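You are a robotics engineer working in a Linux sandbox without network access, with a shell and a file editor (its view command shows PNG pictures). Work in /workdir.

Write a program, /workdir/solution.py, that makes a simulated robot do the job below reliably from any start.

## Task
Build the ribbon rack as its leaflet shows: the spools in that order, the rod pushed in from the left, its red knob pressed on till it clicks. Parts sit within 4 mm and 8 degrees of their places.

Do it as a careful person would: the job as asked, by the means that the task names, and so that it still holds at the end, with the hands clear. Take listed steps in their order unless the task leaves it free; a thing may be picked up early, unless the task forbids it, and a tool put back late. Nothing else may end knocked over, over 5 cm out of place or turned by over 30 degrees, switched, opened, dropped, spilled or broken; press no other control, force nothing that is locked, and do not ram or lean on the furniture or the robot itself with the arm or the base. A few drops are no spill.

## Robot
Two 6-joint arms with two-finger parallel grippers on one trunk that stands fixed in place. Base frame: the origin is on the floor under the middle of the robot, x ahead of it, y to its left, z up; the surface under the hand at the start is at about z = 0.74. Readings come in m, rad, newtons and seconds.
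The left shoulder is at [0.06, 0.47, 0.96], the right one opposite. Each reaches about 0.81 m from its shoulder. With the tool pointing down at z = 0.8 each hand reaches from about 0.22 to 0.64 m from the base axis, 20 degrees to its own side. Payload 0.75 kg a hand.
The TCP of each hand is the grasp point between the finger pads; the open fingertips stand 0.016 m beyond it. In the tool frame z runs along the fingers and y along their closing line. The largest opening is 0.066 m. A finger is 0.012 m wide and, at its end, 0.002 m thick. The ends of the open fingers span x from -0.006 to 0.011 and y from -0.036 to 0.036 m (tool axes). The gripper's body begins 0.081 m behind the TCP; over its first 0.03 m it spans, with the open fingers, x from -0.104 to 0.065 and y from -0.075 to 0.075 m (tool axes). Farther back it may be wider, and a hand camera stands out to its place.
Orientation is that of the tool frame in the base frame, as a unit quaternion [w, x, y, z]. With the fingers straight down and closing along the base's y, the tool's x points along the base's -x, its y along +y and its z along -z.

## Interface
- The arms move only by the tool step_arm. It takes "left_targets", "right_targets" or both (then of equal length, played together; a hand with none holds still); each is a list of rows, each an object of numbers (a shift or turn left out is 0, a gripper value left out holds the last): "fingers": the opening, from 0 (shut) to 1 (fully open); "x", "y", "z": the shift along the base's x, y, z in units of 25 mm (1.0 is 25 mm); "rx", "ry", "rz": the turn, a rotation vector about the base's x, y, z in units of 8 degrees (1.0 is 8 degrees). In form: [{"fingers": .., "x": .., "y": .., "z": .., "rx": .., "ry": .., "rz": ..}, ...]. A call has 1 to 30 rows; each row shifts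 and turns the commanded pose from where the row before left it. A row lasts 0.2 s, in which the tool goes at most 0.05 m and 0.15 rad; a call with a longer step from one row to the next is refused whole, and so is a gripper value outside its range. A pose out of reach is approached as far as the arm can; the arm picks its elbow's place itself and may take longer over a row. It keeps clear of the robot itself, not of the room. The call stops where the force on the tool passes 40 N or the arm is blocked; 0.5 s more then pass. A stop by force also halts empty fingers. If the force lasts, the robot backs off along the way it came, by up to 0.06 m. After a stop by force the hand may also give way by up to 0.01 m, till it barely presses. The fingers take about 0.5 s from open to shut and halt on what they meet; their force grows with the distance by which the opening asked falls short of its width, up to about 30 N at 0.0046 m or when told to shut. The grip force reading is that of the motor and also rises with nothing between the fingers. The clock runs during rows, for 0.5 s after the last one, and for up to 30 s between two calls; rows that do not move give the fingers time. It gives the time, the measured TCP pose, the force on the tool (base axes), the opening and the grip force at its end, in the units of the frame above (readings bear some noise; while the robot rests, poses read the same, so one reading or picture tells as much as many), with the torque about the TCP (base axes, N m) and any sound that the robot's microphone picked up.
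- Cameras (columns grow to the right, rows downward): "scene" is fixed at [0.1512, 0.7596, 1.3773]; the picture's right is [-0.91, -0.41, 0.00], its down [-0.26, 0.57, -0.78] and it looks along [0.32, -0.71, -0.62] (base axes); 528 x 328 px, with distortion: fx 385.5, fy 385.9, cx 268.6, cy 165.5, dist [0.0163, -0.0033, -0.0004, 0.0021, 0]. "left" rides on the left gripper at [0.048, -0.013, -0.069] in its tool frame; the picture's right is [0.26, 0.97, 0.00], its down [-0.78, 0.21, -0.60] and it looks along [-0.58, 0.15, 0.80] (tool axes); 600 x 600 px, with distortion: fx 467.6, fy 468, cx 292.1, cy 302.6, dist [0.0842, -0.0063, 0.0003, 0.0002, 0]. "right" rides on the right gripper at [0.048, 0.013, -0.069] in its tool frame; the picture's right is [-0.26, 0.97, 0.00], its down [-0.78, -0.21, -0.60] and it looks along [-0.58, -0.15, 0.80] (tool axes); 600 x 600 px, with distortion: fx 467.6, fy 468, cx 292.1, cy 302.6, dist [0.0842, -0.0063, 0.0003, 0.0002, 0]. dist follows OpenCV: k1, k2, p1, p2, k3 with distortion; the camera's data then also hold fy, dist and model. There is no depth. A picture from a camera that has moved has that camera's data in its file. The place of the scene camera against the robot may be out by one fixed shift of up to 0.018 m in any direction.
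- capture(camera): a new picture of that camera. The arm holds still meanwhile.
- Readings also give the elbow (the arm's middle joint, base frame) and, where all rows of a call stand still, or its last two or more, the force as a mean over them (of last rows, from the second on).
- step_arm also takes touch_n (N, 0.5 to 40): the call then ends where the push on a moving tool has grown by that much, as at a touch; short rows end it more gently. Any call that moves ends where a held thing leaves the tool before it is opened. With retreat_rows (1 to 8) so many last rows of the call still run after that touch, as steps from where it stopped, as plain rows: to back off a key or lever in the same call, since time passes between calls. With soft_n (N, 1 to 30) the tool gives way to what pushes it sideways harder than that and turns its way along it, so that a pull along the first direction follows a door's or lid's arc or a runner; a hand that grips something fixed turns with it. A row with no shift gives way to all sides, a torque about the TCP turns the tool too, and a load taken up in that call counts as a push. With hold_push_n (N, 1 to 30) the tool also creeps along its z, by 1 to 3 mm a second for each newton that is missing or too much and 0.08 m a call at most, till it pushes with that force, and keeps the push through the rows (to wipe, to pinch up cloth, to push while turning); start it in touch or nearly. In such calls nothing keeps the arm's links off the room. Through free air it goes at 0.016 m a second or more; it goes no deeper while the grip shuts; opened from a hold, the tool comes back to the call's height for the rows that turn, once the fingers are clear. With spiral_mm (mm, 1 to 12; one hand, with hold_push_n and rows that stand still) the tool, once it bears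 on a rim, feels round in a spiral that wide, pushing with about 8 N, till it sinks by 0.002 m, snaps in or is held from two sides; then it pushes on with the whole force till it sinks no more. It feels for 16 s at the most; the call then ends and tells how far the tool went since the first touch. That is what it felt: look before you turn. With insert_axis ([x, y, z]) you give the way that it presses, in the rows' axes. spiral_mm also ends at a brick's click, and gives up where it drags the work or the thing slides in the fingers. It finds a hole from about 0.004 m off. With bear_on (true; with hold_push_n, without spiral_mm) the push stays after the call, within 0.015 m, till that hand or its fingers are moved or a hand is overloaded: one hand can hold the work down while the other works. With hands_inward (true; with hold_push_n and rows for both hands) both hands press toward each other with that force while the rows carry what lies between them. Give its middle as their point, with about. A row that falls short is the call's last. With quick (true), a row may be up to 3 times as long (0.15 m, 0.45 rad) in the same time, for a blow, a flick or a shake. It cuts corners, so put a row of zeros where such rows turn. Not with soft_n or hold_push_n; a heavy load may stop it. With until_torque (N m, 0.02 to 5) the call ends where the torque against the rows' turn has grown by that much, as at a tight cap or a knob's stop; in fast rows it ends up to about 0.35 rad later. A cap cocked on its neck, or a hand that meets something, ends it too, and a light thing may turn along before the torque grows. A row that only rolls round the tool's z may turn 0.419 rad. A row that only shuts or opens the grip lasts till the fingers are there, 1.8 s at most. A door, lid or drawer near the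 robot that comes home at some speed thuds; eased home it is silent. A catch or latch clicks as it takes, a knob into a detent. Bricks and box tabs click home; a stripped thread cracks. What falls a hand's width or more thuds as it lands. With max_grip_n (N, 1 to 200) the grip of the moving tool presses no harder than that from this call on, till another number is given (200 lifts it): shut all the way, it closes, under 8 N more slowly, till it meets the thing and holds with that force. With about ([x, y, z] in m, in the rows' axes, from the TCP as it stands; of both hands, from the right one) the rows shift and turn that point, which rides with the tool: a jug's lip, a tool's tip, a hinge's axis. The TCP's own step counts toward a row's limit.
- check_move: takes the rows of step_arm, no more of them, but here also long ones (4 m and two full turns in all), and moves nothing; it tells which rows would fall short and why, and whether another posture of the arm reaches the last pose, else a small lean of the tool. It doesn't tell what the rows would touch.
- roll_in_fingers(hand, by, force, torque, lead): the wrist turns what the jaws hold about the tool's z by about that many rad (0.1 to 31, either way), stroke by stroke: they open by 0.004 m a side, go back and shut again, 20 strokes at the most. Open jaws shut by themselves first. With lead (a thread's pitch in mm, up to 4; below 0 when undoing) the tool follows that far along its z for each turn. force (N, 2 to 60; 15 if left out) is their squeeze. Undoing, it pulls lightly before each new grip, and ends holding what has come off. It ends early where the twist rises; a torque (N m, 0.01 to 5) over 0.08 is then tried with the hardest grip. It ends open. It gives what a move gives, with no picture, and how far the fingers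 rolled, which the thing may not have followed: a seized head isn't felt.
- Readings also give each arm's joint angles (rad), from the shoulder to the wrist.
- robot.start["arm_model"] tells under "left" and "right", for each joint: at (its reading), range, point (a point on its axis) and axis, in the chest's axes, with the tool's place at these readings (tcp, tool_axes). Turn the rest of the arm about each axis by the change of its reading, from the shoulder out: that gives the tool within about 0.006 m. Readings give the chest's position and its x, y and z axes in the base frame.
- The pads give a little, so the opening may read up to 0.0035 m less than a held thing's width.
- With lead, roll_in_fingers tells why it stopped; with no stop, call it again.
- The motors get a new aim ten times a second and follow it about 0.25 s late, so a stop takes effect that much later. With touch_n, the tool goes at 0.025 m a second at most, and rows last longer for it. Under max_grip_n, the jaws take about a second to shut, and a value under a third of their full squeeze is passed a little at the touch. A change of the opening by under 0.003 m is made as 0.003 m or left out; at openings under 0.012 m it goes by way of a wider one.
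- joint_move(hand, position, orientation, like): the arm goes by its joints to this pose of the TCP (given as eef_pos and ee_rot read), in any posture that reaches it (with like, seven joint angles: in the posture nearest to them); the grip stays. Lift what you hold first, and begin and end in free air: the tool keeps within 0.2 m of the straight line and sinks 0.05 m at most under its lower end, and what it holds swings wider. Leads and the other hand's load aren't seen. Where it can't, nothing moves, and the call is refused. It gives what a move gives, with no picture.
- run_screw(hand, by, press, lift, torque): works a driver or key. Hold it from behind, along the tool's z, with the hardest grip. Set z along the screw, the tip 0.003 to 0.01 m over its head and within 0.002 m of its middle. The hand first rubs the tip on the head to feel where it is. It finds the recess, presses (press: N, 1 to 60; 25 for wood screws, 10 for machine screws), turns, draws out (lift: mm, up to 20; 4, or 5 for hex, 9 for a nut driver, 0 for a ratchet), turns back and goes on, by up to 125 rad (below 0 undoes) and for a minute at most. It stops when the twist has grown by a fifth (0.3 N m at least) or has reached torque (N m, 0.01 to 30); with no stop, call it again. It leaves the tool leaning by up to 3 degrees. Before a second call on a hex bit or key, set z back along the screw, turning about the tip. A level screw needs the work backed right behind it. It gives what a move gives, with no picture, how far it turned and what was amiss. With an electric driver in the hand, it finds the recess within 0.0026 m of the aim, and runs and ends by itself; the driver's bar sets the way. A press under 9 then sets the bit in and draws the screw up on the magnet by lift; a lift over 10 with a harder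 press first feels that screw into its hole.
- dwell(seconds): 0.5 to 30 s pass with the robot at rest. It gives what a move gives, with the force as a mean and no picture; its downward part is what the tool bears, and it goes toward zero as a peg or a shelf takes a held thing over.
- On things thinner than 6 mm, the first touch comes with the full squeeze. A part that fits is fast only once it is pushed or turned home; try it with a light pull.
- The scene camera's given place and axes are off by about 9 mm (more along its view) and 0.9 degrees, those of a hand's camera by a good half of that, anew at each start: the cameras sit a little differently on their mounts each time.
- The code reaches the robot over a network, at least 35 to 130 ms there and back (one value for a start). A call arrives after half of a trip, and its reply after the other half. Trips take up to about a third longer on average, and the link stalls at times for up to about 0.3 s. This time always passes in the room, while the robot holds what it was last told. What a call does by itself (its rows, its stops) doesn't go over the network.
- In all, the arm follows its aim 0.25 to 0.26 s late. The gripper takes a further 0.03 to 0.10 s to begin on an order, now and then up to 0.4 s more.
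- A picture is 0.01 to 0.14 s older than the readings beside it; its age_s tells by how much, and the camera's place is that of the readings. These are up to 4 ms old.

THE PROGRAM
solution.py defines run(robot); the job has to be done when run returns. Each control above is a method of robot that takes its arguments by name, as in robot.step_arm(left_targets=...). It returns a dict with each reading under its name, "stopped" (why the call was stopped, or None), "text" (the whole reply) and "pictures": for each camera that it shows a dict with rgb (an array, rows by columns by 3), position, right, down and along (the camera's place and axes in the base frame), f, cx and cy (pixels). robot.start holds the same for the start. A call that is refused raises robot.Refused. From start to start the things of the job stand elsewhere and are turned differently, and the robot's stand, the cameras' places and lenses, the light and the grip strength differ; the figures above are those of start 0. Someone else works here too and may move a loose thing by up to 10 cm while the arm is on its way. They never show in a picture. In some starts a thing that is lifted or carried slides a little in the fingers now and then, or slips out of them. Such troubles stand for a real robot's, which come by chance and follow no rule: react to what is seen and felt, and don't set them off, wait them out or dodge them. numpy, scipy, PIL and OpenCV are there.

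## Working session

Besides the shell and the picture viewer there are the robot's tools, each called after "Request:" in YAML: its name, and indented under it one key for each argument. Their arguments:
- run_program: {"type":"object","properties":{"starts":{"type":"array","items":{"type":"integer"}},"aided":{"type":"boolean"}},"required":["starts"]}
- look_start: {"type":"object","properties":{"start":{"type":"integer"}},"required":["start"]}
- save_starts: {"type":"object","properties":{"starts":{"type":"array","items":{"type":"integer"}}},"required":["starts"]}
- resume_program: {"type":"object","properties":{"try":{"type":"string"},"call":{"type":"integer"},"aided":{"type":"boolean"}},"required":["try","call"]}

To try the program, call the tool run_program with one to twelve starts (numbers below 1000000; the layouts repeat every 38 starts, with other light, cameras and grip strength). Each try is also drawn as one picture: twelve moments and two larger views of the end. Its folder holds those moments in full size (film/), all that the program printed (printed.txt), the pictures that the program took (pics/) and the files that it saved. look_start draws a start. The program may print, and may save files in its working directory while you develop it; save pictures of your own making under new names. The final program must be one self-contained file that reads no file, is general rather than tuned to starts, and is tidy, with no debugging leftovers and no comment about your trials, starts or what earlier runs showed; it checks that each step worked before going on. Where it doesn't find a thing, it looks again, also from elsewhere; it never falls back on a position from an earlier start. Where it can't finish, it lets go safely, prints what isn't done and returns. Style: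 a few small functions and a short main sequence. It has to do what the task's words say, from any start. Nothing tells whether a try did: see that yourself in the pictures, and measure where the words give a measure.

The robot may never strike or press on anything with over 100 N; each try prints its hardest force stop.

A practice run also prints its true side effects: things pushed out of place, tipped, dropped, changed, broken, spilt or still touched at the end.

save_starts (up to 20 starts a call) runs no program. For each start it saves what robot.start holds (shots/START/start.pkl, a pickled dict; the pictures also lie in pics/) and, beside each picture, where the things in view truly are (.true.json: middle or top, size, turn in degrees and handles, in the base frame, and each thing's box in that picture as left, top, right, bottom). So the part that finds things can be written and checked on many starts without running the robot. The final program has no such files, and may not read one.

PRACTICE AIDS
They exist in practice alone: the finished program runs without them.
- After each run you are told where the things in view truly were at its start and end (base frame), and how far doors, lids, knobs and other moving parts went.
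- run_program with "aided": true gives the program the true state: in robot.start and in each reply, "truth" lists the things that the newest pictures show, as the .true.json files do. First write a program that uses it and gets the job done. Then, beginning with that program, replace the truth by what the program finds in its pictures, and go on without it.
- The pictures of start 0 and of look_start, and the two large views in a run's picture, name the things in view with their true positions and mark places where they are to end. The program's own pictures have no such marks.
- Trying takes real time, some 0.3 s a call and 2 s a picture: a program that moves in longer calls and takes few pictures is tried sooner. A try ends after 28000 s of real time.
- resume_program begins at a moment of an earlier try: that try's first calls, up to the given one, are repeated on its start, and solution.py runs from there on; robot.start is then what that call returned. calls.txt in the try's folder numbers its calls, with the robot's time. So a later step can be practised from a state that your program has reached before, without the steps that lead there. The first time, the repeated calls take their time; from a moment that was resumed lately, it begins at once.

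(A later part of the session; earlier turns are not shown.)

```bash
cd /workdir; tail -22 tmp/rp/log.txt | cut -c1-200; grep -n -A12 "== grasp" runs/024_start0/log.txt | head -60 | cut -c1-200
```

```text
   feed [ 6.2  3.4 41.7]
   feed [ 5.8  3.6 38.1]
   feed [ 5.7  4.1 34.9]
   feed [ 5.8  3.5 31.4]
   feed [ 6.7  3.2 29.2]
   feed [ 7.6  3.4 27.7]
   feed [ 7.8  4.5 24.3]
   feed [ 9.2  5.5 22.3]
   feed [ 9.9  6.1 20.9]
   feed [10.2  6.4 19.6]
   feed [10.1  5.3 17.9]
   feed [10.   5.1 14.9]
   feed [ 8.7  4.4 10.5]
   feed [ 8.9  4.5 10.4]
   gripped 0.0095 [-98.  113.1 -26.    7.6  -1.   44.7]
   == set_down #38 t=98 right left end plate tcp [388. -62. 835.] yaw -24 tilt 13 lean -3
   down [-63.1   9.3 -49.7]
   ov13 #47 r base             NO m 0.10 d 0.30 sh 0.07 su 0 step [ 0.2 -1.4 -0.6 -0.1  0.   0. ] at [497.4 112.  762.1] yaw 90.0 ERR [ 4.4 17.   0.1] (yaw -90.0 tilt 0)
   ov13 #47 r left end plate   NO m 0.22 d 0.20 sh 0.70 su 1 step [ 1.6  2.3  0.5  0.2 -0.1 -2.3] at [322.1 -35.2 775. ] yaw 75.0 ERR [ -3.9 -28.2   0. ] (yaw -105.0 tilt 0)
Trouble: the left end plate is not where it was expected
   == recover #47 t=107 
   == locate #49 t=119 left end plate
59:   == grasp #18 t=72 right left end plate w 0.01 tcp [ 327. -146.  816.] yaw 30 tilt 10 lean -0
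60-   ov10 #20 r base             ok m 0.99 d 0.89 sh 0.59 step [ 1.  -1.2 -0.3 -0.   0.  -0.2] at [487.9  96.5 762.1] yaw 90.1
61-   ov10 #20 r left end plate   ok m 1.00 d 1.00 sh 0.37 step [ 0.2  0.1 -0.2  0.2  0.2 -0. ] at [ 310.7 -155.4  778.6] yaw 119.9 ERR [-4.3  1.6 -0.4] (yaw -60.0 tilt 0)
62-   ov11 #22 r base             NO m 1.00 d 0.76 sh 0.03 step [ 0.1 -0.4 -0.4 -0.   0.  -0. ] at [487.9  96.5 762.1] yaw 90.1
63-   ov11 #22 r left end plate   ok m 0.97 d 0.97 sh 0.40 step [-0.1 -0.3 -0.3  0.1  0.1 -0.1] at [ 310.7 -155.7  778.4] yaw 119.8 ERR [-4.3  1.3 -0.6] (yaw -60.0 tilt 0)
64-   feed [-4.1 -2.5 30.9]
65-   feed [-4.4 -2.2 27.3]
66-   feed [-4.5 -1.7 24.2]
67-   feed [-4.4 -2.3 20.7]
68-   feed [-3.5 -2.6 18.5]
69-   feed [-2.7 -2.5 17. ]
70-   feed [-2.5 -1.4 13.6]
71-   feed [-1.  -0.4 11.6]
--
83:   == grasp #46 t=113 left left end plate w 0.01 tcp [339. -10. 812.] yaw -15 tilt 10 lean -0
84-   ov14 #48 l base             ok m 1.00 d 0.87 sh 0.54 step [-1.8  0.1 -1.  -0.   0.2 -0. ] at [488.1  96.8 762.1] yaw 90.1 ERR [-4.9  1.8  0.1] (yaw -90.0 tilt 0)
85-   ov14 #48 l left end plate   ok m 0.99 d 0.99 sh 0.54 step [ 0.4 -0.6 -0.2  0.  -0.   0. ] at [321.3  -5.8 774.9] yaw 75.2 ERR [-4.7  1.2 -0.1] (yaw -105.0 tilt 0)
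86-   ov15 #50 l base             NO m 1.00 d 0.99 sh 0.12 step [ 0.1 -0.   0.   0.  -0.   0.1] at [488.1  96.8 762.2] yaw 90.1 ERR [-4.9  1.8  0.2] (yaw -90.0 tilt 0)
87-   ov15 #50 l left end plate   ok m 0.98 d 0.79 sh 0.64 step [ 0.7  0.4 -0.8 -0.1 -0.  -0.2] at [321.6  -5.7 774.8] yaw 75.0 ERR [-4.4  1.3 -0.2] (yaw -105.0 tilt 0)
88-   feed [-6.5 -1.  33.1]
89-   feed [-4.9  3.3 29.1]
90-   feed [-4.8  3.6 28.1]
91-   feed [-4.9  3.2 25.4]
92-   feed [-4.5  2.2 23.3]
93-   feed [-3.9  1.2 20.2]
94-   feed [-3.7  0.5 18.2]
95-   feed [-3.4  0.3 15.2]
--
139:   == grasp #96 t=172 right right end plate w 0.01 tcp [ 351. -188.  816.] yaw 31 tilt 10 lean -0
140-   ov21 #98 r base             ok m 0.98 d 0.92 sh 0.38 step [-0.3 -1.3 -0.9 -0.1  0.1 -0. ] at [488.1  96.  762.3] yaw 90.1
141-   ov21 #98 r right end plate  ok m 0.97 d 0.87 sh 0.42 step [ 0.3 -0.2 -0.5  0.3  0.3  0.1] at [ 334.8 -198.1  778.5] yaw 121.0 ERR [-3.2  0.9 -0.5] (yaw -59.0 tilt 0)
142-   ov22 #100 r right end plate  ok m 1.00 d 1.00 sh 0.45 step [ 0.3 -0.4 -0.2  0.1  0.   0. ] at [ 335.3 -198.2  778.4] yaw 121.1 ERR [-2.7  0.8 -0.6] (yaw -59.0 tilt 0)
143-   feed [-3.5 -1.9 31.3]
144-   feed [-4.9 -3.6 28.7]
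145-   feed [-5.7 -4.2 25.6]
146-   feed [-5.5 -3.9 23.7]
147-   feed [-4.1 -2.1 23.2]
148-   feed [-3.2 -1.4 20.4]
149-   feed [-2.8 -0.7 17.7]
150-   feed [-2.2 -0.1 14.9]
151-   feed [-0.3 -1.1 12.4]
--
164:   == grasp #126 t=213 left right end plate w 0.01 tcp [362. -66. 811.] yaw -15 tilt 30 lean -0
165-   ov25 #128 l base             ok m 0.76 d 0.88 sh 0.28 step [-1.1  0.7 -1.2  0.2  0.1 -0.3] at [488.2  95.9 762.3] yaw 89.9 ERR [-4.8  0.9  0.3] (yaw -90.0 tilt 0)
166-   ov25 #128 l right end plate  ok m 0.99 d 1.00 sh 0.51 step [-0.1 -1.1  0.   0.   0.  -0.2] at [351.7 -64.8 775. ] yaw 74.6 ERR [-4.3  1.2 -0. ] (yaw -105.0 tilt 0)
167-   ov26 #130 l base             ok m 0.57 d 0.97 sh 0.15 step [ 0.1  0.2 -0.   0.  -0.   0. ] at [488.1  96.1 762.3] yaw 90.0 ERR [-4.9  1.1  0.3] (yaw -90.0 tilt 0)
168-   ov26 #130 l right end plate  ok m 0.99 d 0.82 sh 0.57 step [ 1.2  0.4 -0.6 -0.1 -0.  -0.4] at [352.6 -64.8 774.9] yaw 74.2 ERR [-3.4  1.2 -0.1] (yaw -105.0 tilt 0)
169-   feed [-16.8   2.3  26.8]
170-   feed [-13.3   3.6  26.9]
171-   feed [-13.1   3.1  26.7]
172-   feed [-12.9   3.   26.7]
173-   feed [-13.2   3.5  24. ]
174-   feed [-12.5   5.   19.4]
175-   feed [-11.5   3.7  17.3]
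176-   feed [-9.5  2.3 16.7]
--
223:   == grasp #176 t=269 left measuring bar w 0.01 tcp [367.  51. 764.] yaw -69 tilt 15 lean 0
224-   ov32 #178 l base             ok m 1.00 d 0.97 sh 0.13 step [ 0.6  1.4 -0.2  0.  -0.1  0.1] at [488.5  96.1 762.3] yaw 90.1 ERR [-4.5  1.1  0.3] (yaw -90.0 tilt 0)
225-   ov32 #178 l measuring bar    ok m 0.72 d 0.73 sh 0.63 step [ 0.3  0.1 -0.1  0.  -0.1  0. ] at [366.2  52.2 749. ] yaw 111.5 ERR [-3.8  2.2  0. ] (yaw 111.0 tilt 0)
226-   ov33 #180 l base             NO m 1.00 d 0.89 sh 0.03 step [ 0.1 -0.   0.  -0.  -0.   0. ] at [488.4  96.1 762.3] yaw 90.1 ERR [-4.6  1.1  0.3] (yaw -90.0 tilt 0)
```

Request:
run_program:
  starts: [0,1,3,5,8,9,13,15,22,25,27,31]
  aided: true

```text
start 0: the program ran to its end; ended at 1039 s after 749 calls; force stops 0; side effects: none; picture: runs/025_start0/film.png
truly, at the start (base frame, m): end plate middle [0.315, -0.157, 0.779], turned -60.0 degrees; end plate middle [0.339, -0.198, 0.779], turned -60.0 degrees; measuring bar middle [0.37, 0.05, 0.749], turned 111.0 degrees; ribbon spool middle [0.448, -0.168, 0.771], turned 177.0 degrees; ribbon spool middle [0.452, -0.096, 0.771], turned 177.0 degrees; ribbon spool middle [0.446, -0.204, 0.771], turned 177.0 degrees; ribbon spool middle [0.45, -0.132, 0.771], turned 177.0 degrees; ribbon rod middle [0.302, 0.311, 0.748], turned 82.0 degrees; rod knob middle [0.452, 0.24, 0.751], turned 175.0 degrees; slotted holder middle [0.343, -0.168, 0.75], turned -60.0 degrees; card reel holder middle [0.449, -0.15, 0.751], turned -93.0 degrees; ribbon rack base middle [0.493, 0.095, 0.762], turned -90.0 degrees
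truly, at the end (base frame, m): end plate middle [0.483, 0.177, 0.779], turned -87.0 degrees; end plate middle [0.491, 0.007, 0.779], turned -87.0 degrees; measuring bar middle [0.454, 0.09, 0.776], turned 93.0 degrees; ribbon spool middle [0.503, 0.146, 0.791], turned 3.0 degrees; ribbon spool middle [0.505, 0.11, 0.791], turned 3.0 degrees; ribbon spool middle [0.506, 0.075, 0.791], turned 3.0 degrees; ribbon spool middle [0.508, 0.039, 0.791], turned 3.0 degrees; ribbon rod middle [0.505, 0.096, 0.791], turned -177.0 degrees; spool pin middle [0.385, 0.49, 0.781], turned 0.0 degrees; spool pin middle [0.385, 0.53, 0.781], turned 0.0 degrees; pin holder middle [0.385, 0.53, 0.751], turned -90.0 degrees; cone holder middle [0.495, 0.485, 0.76], turned 0.0 degrees; cone holder middle [0.49, 0.565, 0.76], turned 0.0 degrees; cone holder middle [0.57, 0.535, 0.76], turned 0.0 degrees; slotted holder middle [0.342, -0.167, 0.75], turned -60.0 degrees; card reel holder middle [0.446, -0.16, 0.751], turned -93.0 degrees
!! 734 step_arm None ['heard: snap']
The rack is built.
calls 750 clock 1039.0 real 1923 cpu 170

start 1: the program ran to its end; ended at 877 s after 595 calls; force stops 0; side effects: none; picture: runs/025_start1/film.png
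truly, at the start (base frame, m): end plate middle [0.345, -0.294, 0.779], turned -78.0 degrees; end plate middle [0.355, -0.341, 0.779], turned -78.0 degrees; measuring bar middle [0.341, -0.069, 0.749], turned 61.0 degrees; ribbon spool middle [0.485, -0.316, 0.771], turned -180.0 degrees; ribbon spool middle [0.485, -0.244, 0.771], turned -180.0 degrees; ribbon spool middle [0.486, -0.352, 0.771], turned -180.0 degrees; ribbon spool middle [0.485, -0.28, 0.771], turned -180.0 degrees; ribbon rod middle [0.303, 0.163, 0.748], turned 103.0 degrees; rod knob middle [0.496, 0.127, 0.751], turned 135.0 degrees; slotted holder middle [0.368, -0.314, 0.75], turned -78.0 degrees; card reel holder middle [0.485, -0.298, 0.751], turned -90.0 degrees; ribbon rack base middle [0.493, -0.055, 0.762], turned -90.0 degrees; ribbon rack leaflet middle [0.695, -0.159, 0.873], turned -91.0 degrees; spool pin middle [0.385, 0.34, 0.781], turned 0.0 degrees; spool pin middle [0.385, 0.38, 0.781], turned 0.0 degrees
truly, at the end (base frame, m): end plate middle [0.487, -0.139, 0.779], turned -90.0 degrees; end plate middle [0.488, 0.03, 0.779], turned -90.0 degrees; measuring bar middle [0.454, -0.055, 0.776], turned 90.0 degrees; ribbon spool middle [0.506, 0.0, 0.791], turned 0.0 degrees; ribbon spool middle [0.506, -0.036, 0.791], turned 0.0 degrees; ribbon spool middle [0.506, -0.072, 0.791], turned 0.0 degrees; ribbon spool middle [0.506, -0.108, 0.791], turned 0.0 degrees; ribbon rod middle [0.506, -0.052, 0.791], turned 180.0 degrees; rod knob middle [0.506, -0.157, 0.791], turned 179.0 degrees; spool pin middle [0.385, 0.42, 0.781], turned 0.0 degrees; spool pin middle [0.385, 0.38, 0.781], turned 0.0 degrees; square post middle [0.299, 0.475, 0.746], turned 89.0 degrees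; spool pin middle [0.385, 0.34, 0.781], turned 0.0 degrees; pin holder middle [0.385, 0.38, 0.751], turned -90.0 degrees; slotted holder middle [0.366, -0.316, 0.75], turned -79.0 degrees; cone holder middle [0.49, 0.415, 0.76], turned 0.0 degrees
!! 580 step_arm None ['heard: snap']
The rack is built.
calls 596 clock 877.0 real 1658 cpu 152

start 3: the program ran to its end; ended at 998 s after 692 calls; force stops 0; side effects: none; picture: runs/025_start3/film.png
truly, at the start (base frame, m): end plate middle [0.421, -0.157, 0.779], turned -118.0 degrees; end plate middle [0.398, -0.2, 0.779], turned -118.0 degrees; measuring bar middle [0.289, -0.074, 0.749], turned -91.0 degrees; ribbon spool middle [0.547, -0.248, 0.771], turned 178.0 degrees; ribbon spool middle [0.55, -0.176, 0.771], turned 178.0 degrees; ribbon spool middle [0.546, -0.284, 0.771], turned 178.0 degrees; ribbon spool middle [0.549, -0.212, 0.771], turned 178.0 degrees; ribbon rod middle [0.333, 0.172, 0.748], turned 86.0 degrees; rod knob middle [0.397, 0.179, 0.751], turned -178.0 degrees; slotted holder middle [0.426, -0.187, 0.75], turned -118.0 degrees; ribbon rack base middle [0.493, -0.005, 0.762], turned -90.0 degrees; card reel holder middle [0.548, -0.23, 0.751], turned -92.0 degrees; spool pin middle [0.385, 0.39, 0.781], turned 0.0 degrees; ribbon rack leaflet middle [0.732, 0.03, 0.873], turned -82.0 degrees; spool pin middle [0.385, 0.43, 0.781], turned 0.0 degrees; cone holder middle [0.495, 0.385, 0.76], turned 0.0 degrees
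truly, at the end (base frame, m): end plate middle [0.486, 0.079, 0.779], turned -89.0 degrees; end plate middle [0.49, -0.091, 0.779], turned -89.0 degrees; measuring bar middle [0.455, -0.007, 0.776], turned -88.0 degrees; ribbon spool middle [0.506, 0.048, 0.791], turned 1.0 degrees; ribbon spool middle [0.506, 0.013, 0.791], turned 1.0 degrees; ribbon spool middle [0.507, -0.024, 0.791], turned 1.0 degrees; ribbon spool middle [0.508, -0.06, 0.791], turned 1.0 degrees; ribbon rod middle [0.507, -0.003, 0.791], turned 1.0 degrees; spool pin middle [0.385, 0.47, 0.781], turned 0.0 degrees; spool pin middle [0.385, 0.43, 0.781], turned 0.0 degrees; square post middle [0.299, 0.525, 0.746], turned 89.0 degrees; cone holder middle [0.49, 0.465, 0.76], turned 0.0 degrees; guide bar middle [0.383, 0.66, 0.746], turned -90.0 degrees; cone holder middle [0.57, 0.435, 0.76], turned 0.0 degrees; thread stand base middle [0.52, 0.66, 0.762], turned -90.0 degrees; slotted holder middle [0.425, -0.188, 0.75], turned -118.0 degrees
on rim measuring bar [-0.1 -0.5 14.6]
!! 677 step_arm None ['heard: snap']
The rack is built.
calls 693 clock 997.7 real 1930 cpu 175

start 5: the program ran to its end; ended at 1013 s after 685 calls; force stops 0; side effects: none; picture: runs/025_start5/film.png
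truly, at the start (base frame, m): end plate middle [0.256, -0.166, 0.779], turned -91.0 degrees; end plate middle [0.255, -0.214, 0.779], turned -91.0 degrees; measuring bar middle [0.286, 0.012, 0.749], turned 49.0 degrees; ribbon spool middle [0.464, -0.188, 0.771], turned -155.0 degrees; ribbon spool middle [0.434, -0.122, 0.771], turned -155.0 degrees; ribbon spool middle [0.479, -0.22, 0.771], turned -155.0 degrees; ribbon spool middle [0.449, -0.155, 0.771], turned -155.0 degrees; ribbon rod middle [0.264, 0.262, 0.748], turned 101.0 degrees; rod knob middle [0.298, 0.126, 0.751], turned 169.0 degrees; card reel holder middle [0.456, -0.171, 0.751], turned -65.0 degrees; slotted holder middle [0.274, -0.19, 0.75], turned -91.0 degrees; ribbon rack base middle [0.443, 0.045, 0.762], turned -90.0 degrees; ribbon rack leaflet middle [0.655, 0.101, 0.873], turned -90.0 degrees; spool pin middle [0.335, 0.44, 0.781], turned 0.0 degrees; cone holder middle [0.445, 0.435, 0.76], turned 0.0 degrees; spool pin middle [0.335, 0.48, 0.781], turned 0.0 degrees
truly, at the end (base frame, m): end plate middle [0.437, -0.04, 0.779], turned -90.0 degrees; end plate middle [0.437, 0.13, 0.779], turned -90.0 degrees; measuring bar middle [0.403, 0.044, 0.776], turned 90.0 degrees; ribbon spool middle [0.455, 0.098, 0.791], turned 0.0 degrees; ribbon spool middle [0.455, 0.062, 0.791], turned -180.0 degrees; ribbon spool middle [0.455, 0.026, 0.791], turned 0.0 degrees; ribbon spool middle [0.455, -0.009, 0.791], turned 0.0 degrees; ribbon rod middle [0.455, 0.048, 0.791], turned -180.0 degrees; rod knob middle [0.456, -0.057, 0.791], turned 179.0 degrees; spool pin middle [0.335, 0.48, 0.781], turned 0.0 degrees; spool pin middle [0.335, 0.44, 0.781], turned 0.0 degrees; spool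 pin middle [0.335, 0.52, 0.781], turned 0.0 degrees; pin holder middle [0.335, 0.48, 0.751], turned -90.0 degrees; cone holder middle [0.445, 0.435, 0.76], turned 0.0 degrees; cone holder middle [0.44, 0.515, 0.76], turned 0.0 degrees; cone holder middle [0.52, 0.485, 0.76], turned 0.0 degrees
!! 670 step_arm None ['heard: snap']
The rack is built.
calls 686 clock 1013.4 real 1832 cpu 181

start 8: the program ran to its end; ended at 892 s after 612 calls; force stops 0; side effects: none; picture: runs/025_start8/film.png
truly, at the start (base frame, m): end plate middle [0.296, -0.297, 0.779], turned -83.0 degrees; end plate middle [0.302, -0.345, 0.779], turned -83.0 degrees; measuring bar middle [0.267, -0.145, 0.749], turned -68.0 degrees; ribbon spool middle [0.457, -0.272, 0.771], turned -172.0 degrees; ribbon spool middle [0.447, -0.2, 0.771], turned -172.0 degrees; ribbon spool middle [0.463, -0.307, 0.771], turned -172.0 degrees; ribbon spool middle [0.452, -0.236, 0.771], turned -172.0 degrees; ribbon rod middle [0.222, 0.138, 0.748], turned 102.0 degrees; rod knob middle [0.412, 0.145, 0.751], turned 125.0 degrees; ribbon rack base middle [0.393, -0.055, 0.762], turned -90.0 degrees; slotted holder middle [0.317, -0.319, 0.75], turned -83.0 degrees; card reel holder middle [0.455, -0.254, 0.751], turned -82.0 degrees; spool pin middle [0.285, 0.34, 0.781], turned 0.0 degrees; cone holder middle [0.395, 0.335, 0.76], turned 0.0 degrees; ribbon rack leaflet middle [0.679, -0.031, 0.873], turned -86.0 degrees; spool pin middle [0.285, 0.38, 0.781], turned 0.0 degrees
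truly, at the end (base frame, m): end plate middle [0.385, -0.139, 0.779], turned -91.0 degrees; end plate middle [0.389, 0.031, 0.779], turned -91.0 degrees; measuring bar middle [0.354, -0.054, 0.776], turned -91.0 degrees; ribbon spool middle [0.407, 0.0, 0.791], turned -1.0 degrees; ribbon spool middle [0.406, -0.036, 0.791], turned -1.0 degrees; ribbon spool middle [0.405, -0.072, 0.791], turned -1.0 degrees; ribbon spool middle [0.405, -0.108, 0.791], turned 1.0 degrees; ribbon rod middle [0.406, -0.051, 0.791], turned 179.0 degrees; spool pin middle [0.285, 0.42, 0.781], turned 0.0 degrees; cone holder middle [0.39, 0.415, 0.76], turned 0.0 degrees; pin holder middle [0.285, 0.38, 0.751], turned -90.0 degrees; slotted holder middle [0.316, -0.321, 0.75], turned -83.0 degrees; guide bar middle [0.283, 0.61, 0.746], turned -90.0 degrees; cone holder middle [0.47, 0.385, 0.76], turned 0.0 degrees; thread stand base middle [0.42, 0.61, 0.762], turned -90.0 degrees; card reel holder middle [0.453, -0.257, 0.751], turned -82.0 degrees
!! 597 step_arm None ['heard: snap']
The rack is built.
calls 613 clock 892.3 real 1789 cpu 155

start 9: the program ran to its end; ended at 972 s after 642 calls; force stops 0; side effects: none; picture: runs/025_start9/film.png
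truly, at the start (base frame, m): end plate middle [0.411, -0.074, 0.779], turned -126.0 degrees; end plate middle [0.382, -0.113, 0.779], turned -126.0 degrees; measuring bar middle [0.297, 0.188, 0.749], turned -86.0 degrees; ribbon spool middle [0.542, -0.122, 0.771], turned 167.0 degrees; ribbon spool middle [0.558, -0.051, 0.771], turned 167.0 degrees; ribbon spool middle [0.534, -0.157, 0.771], turned 167.0 degrees; ribbon spool middle [0.55, -0.087, 0.771], turned 167.0 degrees; ribbon rod middle [0.348, 0.326, 0.748], turned 90.0 degrees; rod knob middle [0.383, 0.156, 0.751], turned 152.0 degrees; slotted holder middle [0.411, -0.104, 0.75], turned -126.0 degrees; ribbon rack base middle [0.493, 0.145, 0.762], turned -90.0 degrees; card reel holder middle [0.546, -0.104, 0.751], turned -103.0 degrees; spool pin middle [0.385, 0.58, 0.781], turned 0.0 degrees; cone holder middle [0.495, 0.535, 0.76], turned 0.0 degrees; ribbon rack leaflet middle [0.75, 0.236, 0.873], turned -102.0 degrees; pin holder middle [0.385, 0.58, 0.751], turned -90.0 degrees
truly, at the end (base frame, m): end plate middle [0.487, 0.229, 0.779], turned -90.0 degrees; end plate middle [0.487, 0.059, 0.779], turned -90.0 degrees; measuring bar middle [0.454, 0.144, 0.776], turned -90.0 degrees; ribbon spool middle [0.506, 0.198, 0.791], turned 0.0 degrees; ribbon spool middle [0.506, 0.162, 0.791], turned -180.0 degrees; ribbon spool middle [0.506, 0.126, 0.791], turned -180.0 degrees; ribbon spool middle [0.506, 0.09, 0.791], turned 0.0 degrees; ribbon rod middle [0.506, 0.148, 0.791], turned 0.0 degrees; rod knob middle [0.506, 0.043, 0.791], turned 0.0 degrees; spool pin middle [0.385, 0.58, 0.781], turned 0.0 degrees; pin holder middle [0.385, 0.58, 0.751], turned -90.0 degrees;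 cone holder middle [0.495, 0.535, 0.76], turned 0.0 degrees; cone holder middle [0.49, 0.615, 0.76], turned 0.0 degrees; square post middle [0.299, 0.675, 0.746], turned 89.0 degrees; cone holder middle [0.57, 0.585, 0.76], turned 0.0 degrees; ribbon rack base middle [0.494, 0.144, 0.762], turned -90.0 degrees
!! 623 step_arm None ['heard: snap']
The rack is built.
calls 643 clock 971.7 real 1790 cpu 148

start 13: the program ran to its end; ended at 875 s after 604 calls; force stops 0; side effects: none; picture: runs/025_start13/film.png
truly, at the start (base frame, m): end plate middle [0.255, -0.267, 0.779], turned -99.0 degrees; end plate middle [0.247, -0.314, 0.779], turned -99.0 degrees; measuring bar middle [0.369, -0.381, 0.749], turned 178.0 degrees; ribbon spool middle [0.519, -0.293, 0.771], turned 164.0 degrees; ribbon spool middle [0.539, -0.224, 0.771], turned 164.0 degrees; ribbon spool middle [0.509, -0.328, 0.771], turned 164.0 degrees; ribbon spool middle [0.529, -0.259, 0.771], turned 164.0 degrees; ribbon rod middle [0.265, 0.035, 0.748], turned 112.0 degrees; rod knob middle [0.361, 0.085, 0.751], turned 128.0 degrees; ribbon rack base middle [0.443, -0.055, 0.762], turned -90.0 degrees; slotted holder middle [0.269, -0.293, 0.75], turned -99.0 degrees; card reel holder middle [0.524, -0.276, 0.751], turned -106.0 degrees; spool pin middle [0.335, 0.34, 0.781], turned 0.0 degrees; cone holder middle [0.445, 0.335, 0.76], turned 0.0 degrees; pin holder middle [0.335, 0.38, 0.751], turned -90.0 degrees
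truly, at the end (base frame, m): end plate middle [0.437, 0.03, 0.779], turned -90.0 degrees; end plate middle [0.438, -0.14, 0.779], turned -90.0 degrees; measuring bar middle [0.404, -0.055, 0.776], turned -90.0 degrees; ribbon spool middle [0.455, 0.0, 0.791], turned 0.0 degrees; ribbon spool middle [0.456, -0.037, 0.791], turned 0.0 degrees; ribbon spool middle [0.456, -0.072, 0.791], turned 0.0 degrees; ribbon spool middle [0.456, -0.108, 0.791], turned 0.0 degrees; ribbon rod middle [0.456, -0.052, 0.791], turned 0.0 degrees; spool pin middle [0.335, 0.34, 0.781], turned 0.0 degrees; pin holder middle [0.335, 0.38, 0.751], turned -90.0 degrees; cone holder middle [0.445, 0.335, 0.76], turned 0.0 degrees; slotted holder middle [0.268, -0.299, 0.75], turned -99.0 degrees; cone holder middle [0.52, 0.385, 0.76], turned 0.0 degrees; card reel holder middle [0.518, -0.286, 0.751], turned -107.0 degrees
!! 589 step_arm None ['heard: snap']
The rack is built.
calls 605 clock 874.6 real 1644 cpu 144

start 15: the program ran to its end; ended at 1037 s after 709 calls; force stops 0; side effects: none; picture: runs/025_start15/film.png
truly, at the start (base frame, m): end plate middle [0.323, -0.099, 0.779], turned -71.0 degrees; end plate middle [0.339, -0.145, 0.779], turned -71.0 degrees; measuring bar middle [0.29, 0.07, 0.749], turned -114.0 degrees; ribbon spool middle [0.489, -0.078, 0.771], turned 173.0 degrees; ribbon spool middle [0.498, -0.007, 0.771], turned 173.0 degrees; ribbon spool middle [0.485, -0.114, 0.771], turned 173.0 degrees; ribbon spool middle [0.493, -0.042, 0.771], turned 173.0 degrees; ribbon rod middle [0.276, 0.348, 0.748], turned 89.0 degrees; rod knob middle [0.441, 0.301, 0.751], turned 173.0 degrees; ribbon rack base middle [0.443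, 0.145, 0.762], turned -90.0 degrees; slotted holder middle [0.349, -0.116, 0.75], turned -71.0 degrees; card reel holder middle [0.491, -0.06, 0.751], turned -97.0 degrees; spool pin middle [0.335, 0.54, 0.781], turned 0.0 degrees; cone holder middle [0.445, 0.535, 0.76], turned 0.0 degrees; spool pin middle [0.335, 0.58, 0.781], turned 0.0 degrees; ribbon rack leaflet middle [0.667, 0.048, 0.873], turned -93.0 degrees
truly, at the end (base frame, m): end plate middle [0.434, 0.229, 0.779], turned -89.0 degrees; end plate middle [0.437, 0.059, 0.779], turned -89.0 degrees; measuring bar middle [0.402, 0.143, 0.776], turned -89.0 degrees; ribbon spool middle [0.453, 0.198, 0.791], turned 1.0 degrees; ribbon spool middle [0.454, 0.162, 0.791], turned -179.0 degrees; ribbon spool middle [0.454, 0.126, 0.791], turned 1.0 degrees; ribbon spool middle [0.455, 0.091, 0.791], turned -179.0 degrees; ribbon rod middle [0.454, 0.148, 0.791], turned 2.0 degrees; rod knob middle [0.456, 0.043, 0.791], turned 2.0 degrees; spool pin middle [0.335, 0.54, 0.781], turned 0.0 degrees; spool pin middle [0.335, 0.58, 0.781], turned 0.0 degrees; spool pin middle [0.335, 0.62, 0.781], turned 0.0 degrees; pin holder middle [0.335, 0.58, 0.751], turned -90.0 degrees; cone holder middle [0.445, 0.535, 0.76], turned 0.0 degrees; cone holder middle [0.44, 0.615, 0.76], turned 0.0 degrees; cone holder middle [0.52, 0.585, 0.76], turned 0.0 degrees
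on rim left end plate [ 0.9 -1.  15. ]
!! 694 step_arm None ['heard: snap']
The rack is built.
calls 710 clock 1037.4 real 1895 cpu 172

start 22: the program ran to its end; ended at 908 s after 608 calls; force stops 0; side effects: none; picture: runs/025_start22/film.png
truly, at the start (base frame, m): end plate middle [0.29, -0.311, 0.779], turned -91.0 degrees; end plate middle [0.289, -0.359, 0.779], turned -91.0 degrees; measuring bar middle [0.314, -0.091, 0.749], turned -82.0 degrees; ribbon spool middle [0.6, -0.262, 0.771], turned 161.0 degrees; ribbon spool middle [0.624, -0.194, 0.771], turned 161.0 degrees; ribbon spool middle [0.589, -0.296, 0.771], turned 161.0 degrees; ribbon spool middle [0.612, -0.228, 0.771], turned 161.0 degrees; ribbon rod middle [0.254, 0.162, 0.748], turned 86.0 degrees; rod knob middle [0.447, 0.135, 0.751], turned 162.0 degrees; ribbon rack base middle [0.443, -0.055, 0.762], turned -90.0 degrees; slotted holder middle [0.308, -0.335, 0.75], turned -91.0 degrees; spool pin middle [0.335, 0.34, 0.781], turned 0.0 degrees; card reel holder middle [0.606, -0.245, 0.751], turned -109.0 degrees; cone holder middle [0.445, 0.335, 0.76], turned 0.0 degrees; ribbon rack leaflet middle [0.707, 0.087, 0.873], turned -101.0 degrees; spool pin middle [0.335, 0.38, 0.781], turned 0.0 degrees
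truly, at the end (base frame, m): end plate middle [0.437, -0.14, 0.779], turned -90.0 degrees; end plate middle [0.437, 0.03, 0.779], turned -90.0 degrees; measuring bar middle [0.404, -0.055, 0.776], turned -90.0 degrees; ribbon spool middle [0.456, 0.0, 0.791], turned 0.0 degrees; ribbon spool middle [0.456, -0.036, 0.791], turned 0.0 degrees; ribbon spool middle [0.456, -0.073, 0.791], turned -180.0 degrees; ribbon spool middle [0.456, -0.109, 0.791], turned -180.0 degrees; ribbon rod middle [0.456, -0.052, 0.791], turned 0.0 degrees; rod knob middle [0.456, -0.157, 0.791], turned 0.0 degrees; pin holder middle [0.335, 0.38, 0.751], turned -90.0 degrees; slotted holder middle [0.308, -0.338, 0.75], turned -91.0 degrees; cone holder middle [0.44, 0.415, 0.76], turned 0.0 degrees; cone holder middle [0.445, 0.335, 0.76], turned 0.0 degrees; thread stand base middle [0.47, 0.61, 0.762], turned -90.0 degrees; card reel holder middle [0.605, -0.248, 0.751], turned -109.0 degrees
Trouble: the yellow spool was not gripped
!! 593 step_arm None ['heard: snap']
The rack is built.
calls 609 clock 908.2 real 1834 cpu 180

start 25: the program ran to its end; ended at 991 s after 666 calls; force stops 0; side effects: none; picture: runs/025_start25/film.png
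truly, at the start (base frame, m): end plate middle [0.305, 0.014, 0.779], turned -114.0 degrees; end plate middle [0.285, -0.03, 0.779], turned -114.0 degrees; measuring bar middle [0.245, 0.226, 0.749], turned -97.0 degrees; ribbon spool middle [0.434, -0.099, 0.771], turned -169.0 degrees; ribbon spool middle [0.42, -0.028, 0.771], turned -169.0 degrees; ribbon spool middle [0.44, -0.134, 0.771], turned -169.0 degrees; ribbon spool middle [0.427, -0.064, 0.771], turned -169.0 degrees; ribbon rod middle [0.292, 0.34, 0.748], turned 89.0 degrees; rod knob middle [0.292, 0.169, 0.751], turned 173.0 degrees; ribbon rack base middle [0.443, 0.145, 0.762], turned -90.0 degrees; slotted holder middle [0.312, -0.016, 0.75], turned -114.0 degrees; card reel holder middle [0.43, -0.081, 0.751], turned -79.0 degrees; spool pin middle [0.335, 0.54, 0.781], turned 0.0 degrees; cone holder middle [0.445, 0.535, 0.76], turned 0.0 degrees; ribbon rack leaflet middle [0.673, 0.068, 0.873], turned -86.0 degrees; spool pin middle [0.335, 0.58, 0.781], turned 0.0 degrees
truly, at the end (base frame, m): end plate middle [0.435, 0.229, 0.779], turned -89.0 degrees; end plate middle [0.44, 0.059, 0.779], turned -89.0 degrees; measuring bar middle [0.404, 0.143, 0.776], turned -88.0 degrees; ribbon spool middle [0.455, 0.198, 0.791], turned 1.0 degrees; ribbon spool middle [0.456, 0.162, 0.791], turned -179.0 degrees; ribbon spool middle [0.457, 0.126, 0.791], turned -179.0 degrees; ribbon spool middle [0.458, 0.09, 0.791], turned 2.0 degrees; ribbon rod middle [0.456, 0.147, 0.791], turned -179.0 degrees; rod knob middle [0.459, 0.042, 0.791], turned -179.0 degrees; pin holder middle [0.335, 0.58, 0.751], turned -90.0 degrees; cone holder middle [0.445, 0.535, 0.76], turned 0.0 degrees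; square post middle [0.249, 0.675, 0.746], turned 89.0 degrees; ribbon rack base middle [0.444, 0.144, 0.762], turned -89.0 degrees; guide bar middle [0.333, 0.81, 0.746], turned -90.0 degrees
!! 647 step_arm None ['heard: snap']
The rack is built.
calls 667 clock 990.6 real 1848 cpu 159

start 27: the program ran to its end; ended at 1016 s after 660 calls; force stops 0; side effects: none; picture: runs/025_start27/film.png
truly, at the start (base frame, m): end plate middle [0.298, -0.089, 0.779], turned -87.0 degrees; end plate middle [0.3, -0.137, 0.779], turned -87.0 degrees; measuring bar middle [0.292, 0.099, 0.749], turned -133.0 degrees; ribbon spool middle [0.445, -0.098, 0.771], turned 163.0 degrees; ribbon spool middle [0.466, -0.029, 0.771], turned 163.0 degrees; ribbon spool middle [0.434, -0.132, 0.771], turned 163.0 degrees; ribbon spool middle [0.455, -0.063, 0.771], turned 163.0 degrees; ribbon rod middle [0.238, 0.351, 0.748], turned 87.0 degrees; rod knob middle [0.294, 0.277, 0.751], turned 136.0 degrees; ribbon rack base middle [0.443, 0.145, 0.762], turned -90.0 degrees; slotted holder middle [0.317, -0.112, 0.75], turned -87.0 degrees; card reel holder middle [0.45, -0.08, 0.751], turned -107.0 degrees; ribbon rack leaflet middle [0.691, 0.187, 0.873], turned -103.0 degrees; spool pin middle [0.335, 0.54, 0.781], turned 0.0 degrees; cone holder middle [0.445, 0.535, 0.76], turned 0.0 degrees
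truly, at the end (base frame, m): end plate middle [0.437, 0.059, 0.779], turned -90.0 degrees; end plate middle [0.437, 0.229, 0.779], turned -90.0 degrees; measuring bar middle [0.404, 0.144, 0.776], turned -90.0 degrees; ribbon spool middle [0.455, 0.197, 0.791], turned 0.0 degrees; ribbon spool middle [0.455, 0.162, 0.791], turned -180.0 degrees; ribbon spool middle [0.456, 0.126, 0.791], turned -180.0 degrees; ribbon spool middle [0.456, 0.09, 0.791], turned -180.0 degrees; ribbon rod middle [0.456, 0.147, 0.791], turned 0.0 degrees; spool pin middle [0.335, 0.54, 0.781], turned 0.0 degrees; pin holder middle [0.335, 0.58, 0.751], turned -90.0 degrees; cone holder middle [0.445, 0.535, 0.76], turned 0.0 degrees; ribbon rack base middle [0.443, 0.144, 0.762], turned -90.0 degrees; slotted holder middle [0.317, -0.112, 0.75], turned -88.0 degrees
!! 645 step_arm None ['heard: snap']
The rack is built.
calls 661 clock 1016.4 real 1841 cpu 172

start 31: the program crashed; ended at 1702 s after 544 calls; force stops 0; side effects: none; picture: runs/025_start31/film.png
truly, at the start (base frame, m): end plate middle [0.391, -0.161, 0.779], turned -93.0 degrees; end plate middle [0.388, -0.209, 0.779], turned -93.0 degrees; measuring bar middle [0.366, 0.01, 0.749], turned 99.0 degrees; ribbon spool middle [0.55, -0.215, 0.771], turned -148.0 degrees; ribbon spool middle [0.512, -0.154, 0.771], turned -148.0 degrees; ribbon spool middle [0.569, -0.246, 0.771], turned -148.0 degrees; ribbon spool middle [0.531, -0.185, 0.771], turned -148.0 degrees; ribbon rod middle [0.371, 0.251, 0.748], turned 103.0 degrees; rod knob middle [0.449, 0.227, 0.751], turned -175.0 degrees; slotted holder middle [0.408, -0.186, 0.75], turned -93.0 degrees; ribbon rack base middle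 [0.543, 0.045, 0.762], turned -90.0 degrees; card reel holder middle [0.54, -0.2, 0.751], turned -58.0 degrees; spool pin middle [0.435, 0.44, 0.781], turned 0.0 degrees; spool pin middle [0.435, 0.48, 0.781], turned 0.0 degrees
truly, at the end (base frame, m): end plate middle [0.539, -0.038, 0.779], turned -89.0 degrees; end plate middle [0.536, 0.131, 0.779], turned -89.0 degrees; measuring bar middle [0.366, 0.01, 0.749], turned 99.0 degrees; ribbon spool middle [0.55, -0.215, 0.771], turned -148.0 degrees; ribbon spool middle [0.512, -0.154, 0.771], turned -148.0 degrees; ribbon spool middle [0.569, -0.246, 0.771], turned -148.0 degrees; ribbon spool middle [0.531, -0.185, 0.771], turned -148.0 degrees; ribbon rod middle [0.371, 0.251, 0.748], turned 103.0 degrees; rod knob middle [0.449, 0.227, 0.751], turned -175.0 degrees; spool pin middle [0.435, 0.48, 0.781], turned 0.0 degrees; spool pin middle [0.435, 0.44, 0.781], turned 0.0 degrees; spool pin middle [0.435, 0.52, 0.781], turned 0.0 degrees; pin holder middle [0.435, 0.48, 0.751], turned -90.0 degrees; square post middle [0.349, 0.575, 0.746], turned 89.0 degrees; cone holder middle [0.54, 0.515, 0.76], turned 0.0 degrees; cone holder middle [0.545, 0.435, 0.76], turned 0.0 degrees
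!! 126 step_arm None []
Trouble: the measuring bar was not found
Trouble: the measuring bar was not found
Trouble: the measuring bar was not found
Trouble: the measuring bar was not found
Trouble: the measuring bar was not found
Trouble: the measuring bar was not found
calls 545 clock 1701.6 real 2446 cpu 611
Traceback (most recent call last):
  File "solution.py", line 1625, in run
    _run(_Robot(robot))
    ~~~~^^^^^^^^^^^^^^^
  File "solution.py", line 1471, in run
    {ROD: thread, KNOB: press}.get(part.kind, put)(bench, fetch(bench, part))
                                                          ~~~~~^^^^^^^^^^^^^
  File "solution.py", line 1251, in fetch
    bench.locate(part)
    ~~~~~~~~~~~~^^^^^^
  File "solution.py", line 1671, in _loc
    return _locate(b, part)
  File "solution.py", line 1004, in locate
    self.search([part], self.surroundings())
    ~~~~~~~~~~~^^^^^^^^^^^^^^^^^^^^^^^^^^^^^
  File "solution.py", line 993, in search
    self.scan(arm, self.peer(arm, point, distance, heading, either_way=True))
                   ~~~~~~~~~^^^^^^^^^^^^^^^^^^^^^^^^^^^^^^^^^^^^^^^^^^^^^^^^
  File "solution.py", line 978, in peer
    arm.travel(T)
    ~~~~~~~~~~^^^
  File "solution.py", line 762, in travel
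    self.send(self.rows(path), opening=None if self.load else WIDEST)
    ~~~~~~~~~^^^^^^^^^^^^^^^^^^^^^^^^^^^^^^^^^^^^^^^^^^^^^^^^^^^^^^^^
  File "solution.py", line 703, in send
    reply = self.robot.step_arm(**{self.side + '_targets': rows[first:first + 30]})
  File "solution.py", line 1511, in call
    raise SystemError('dev time limit')
SystemError: dev time limit
```

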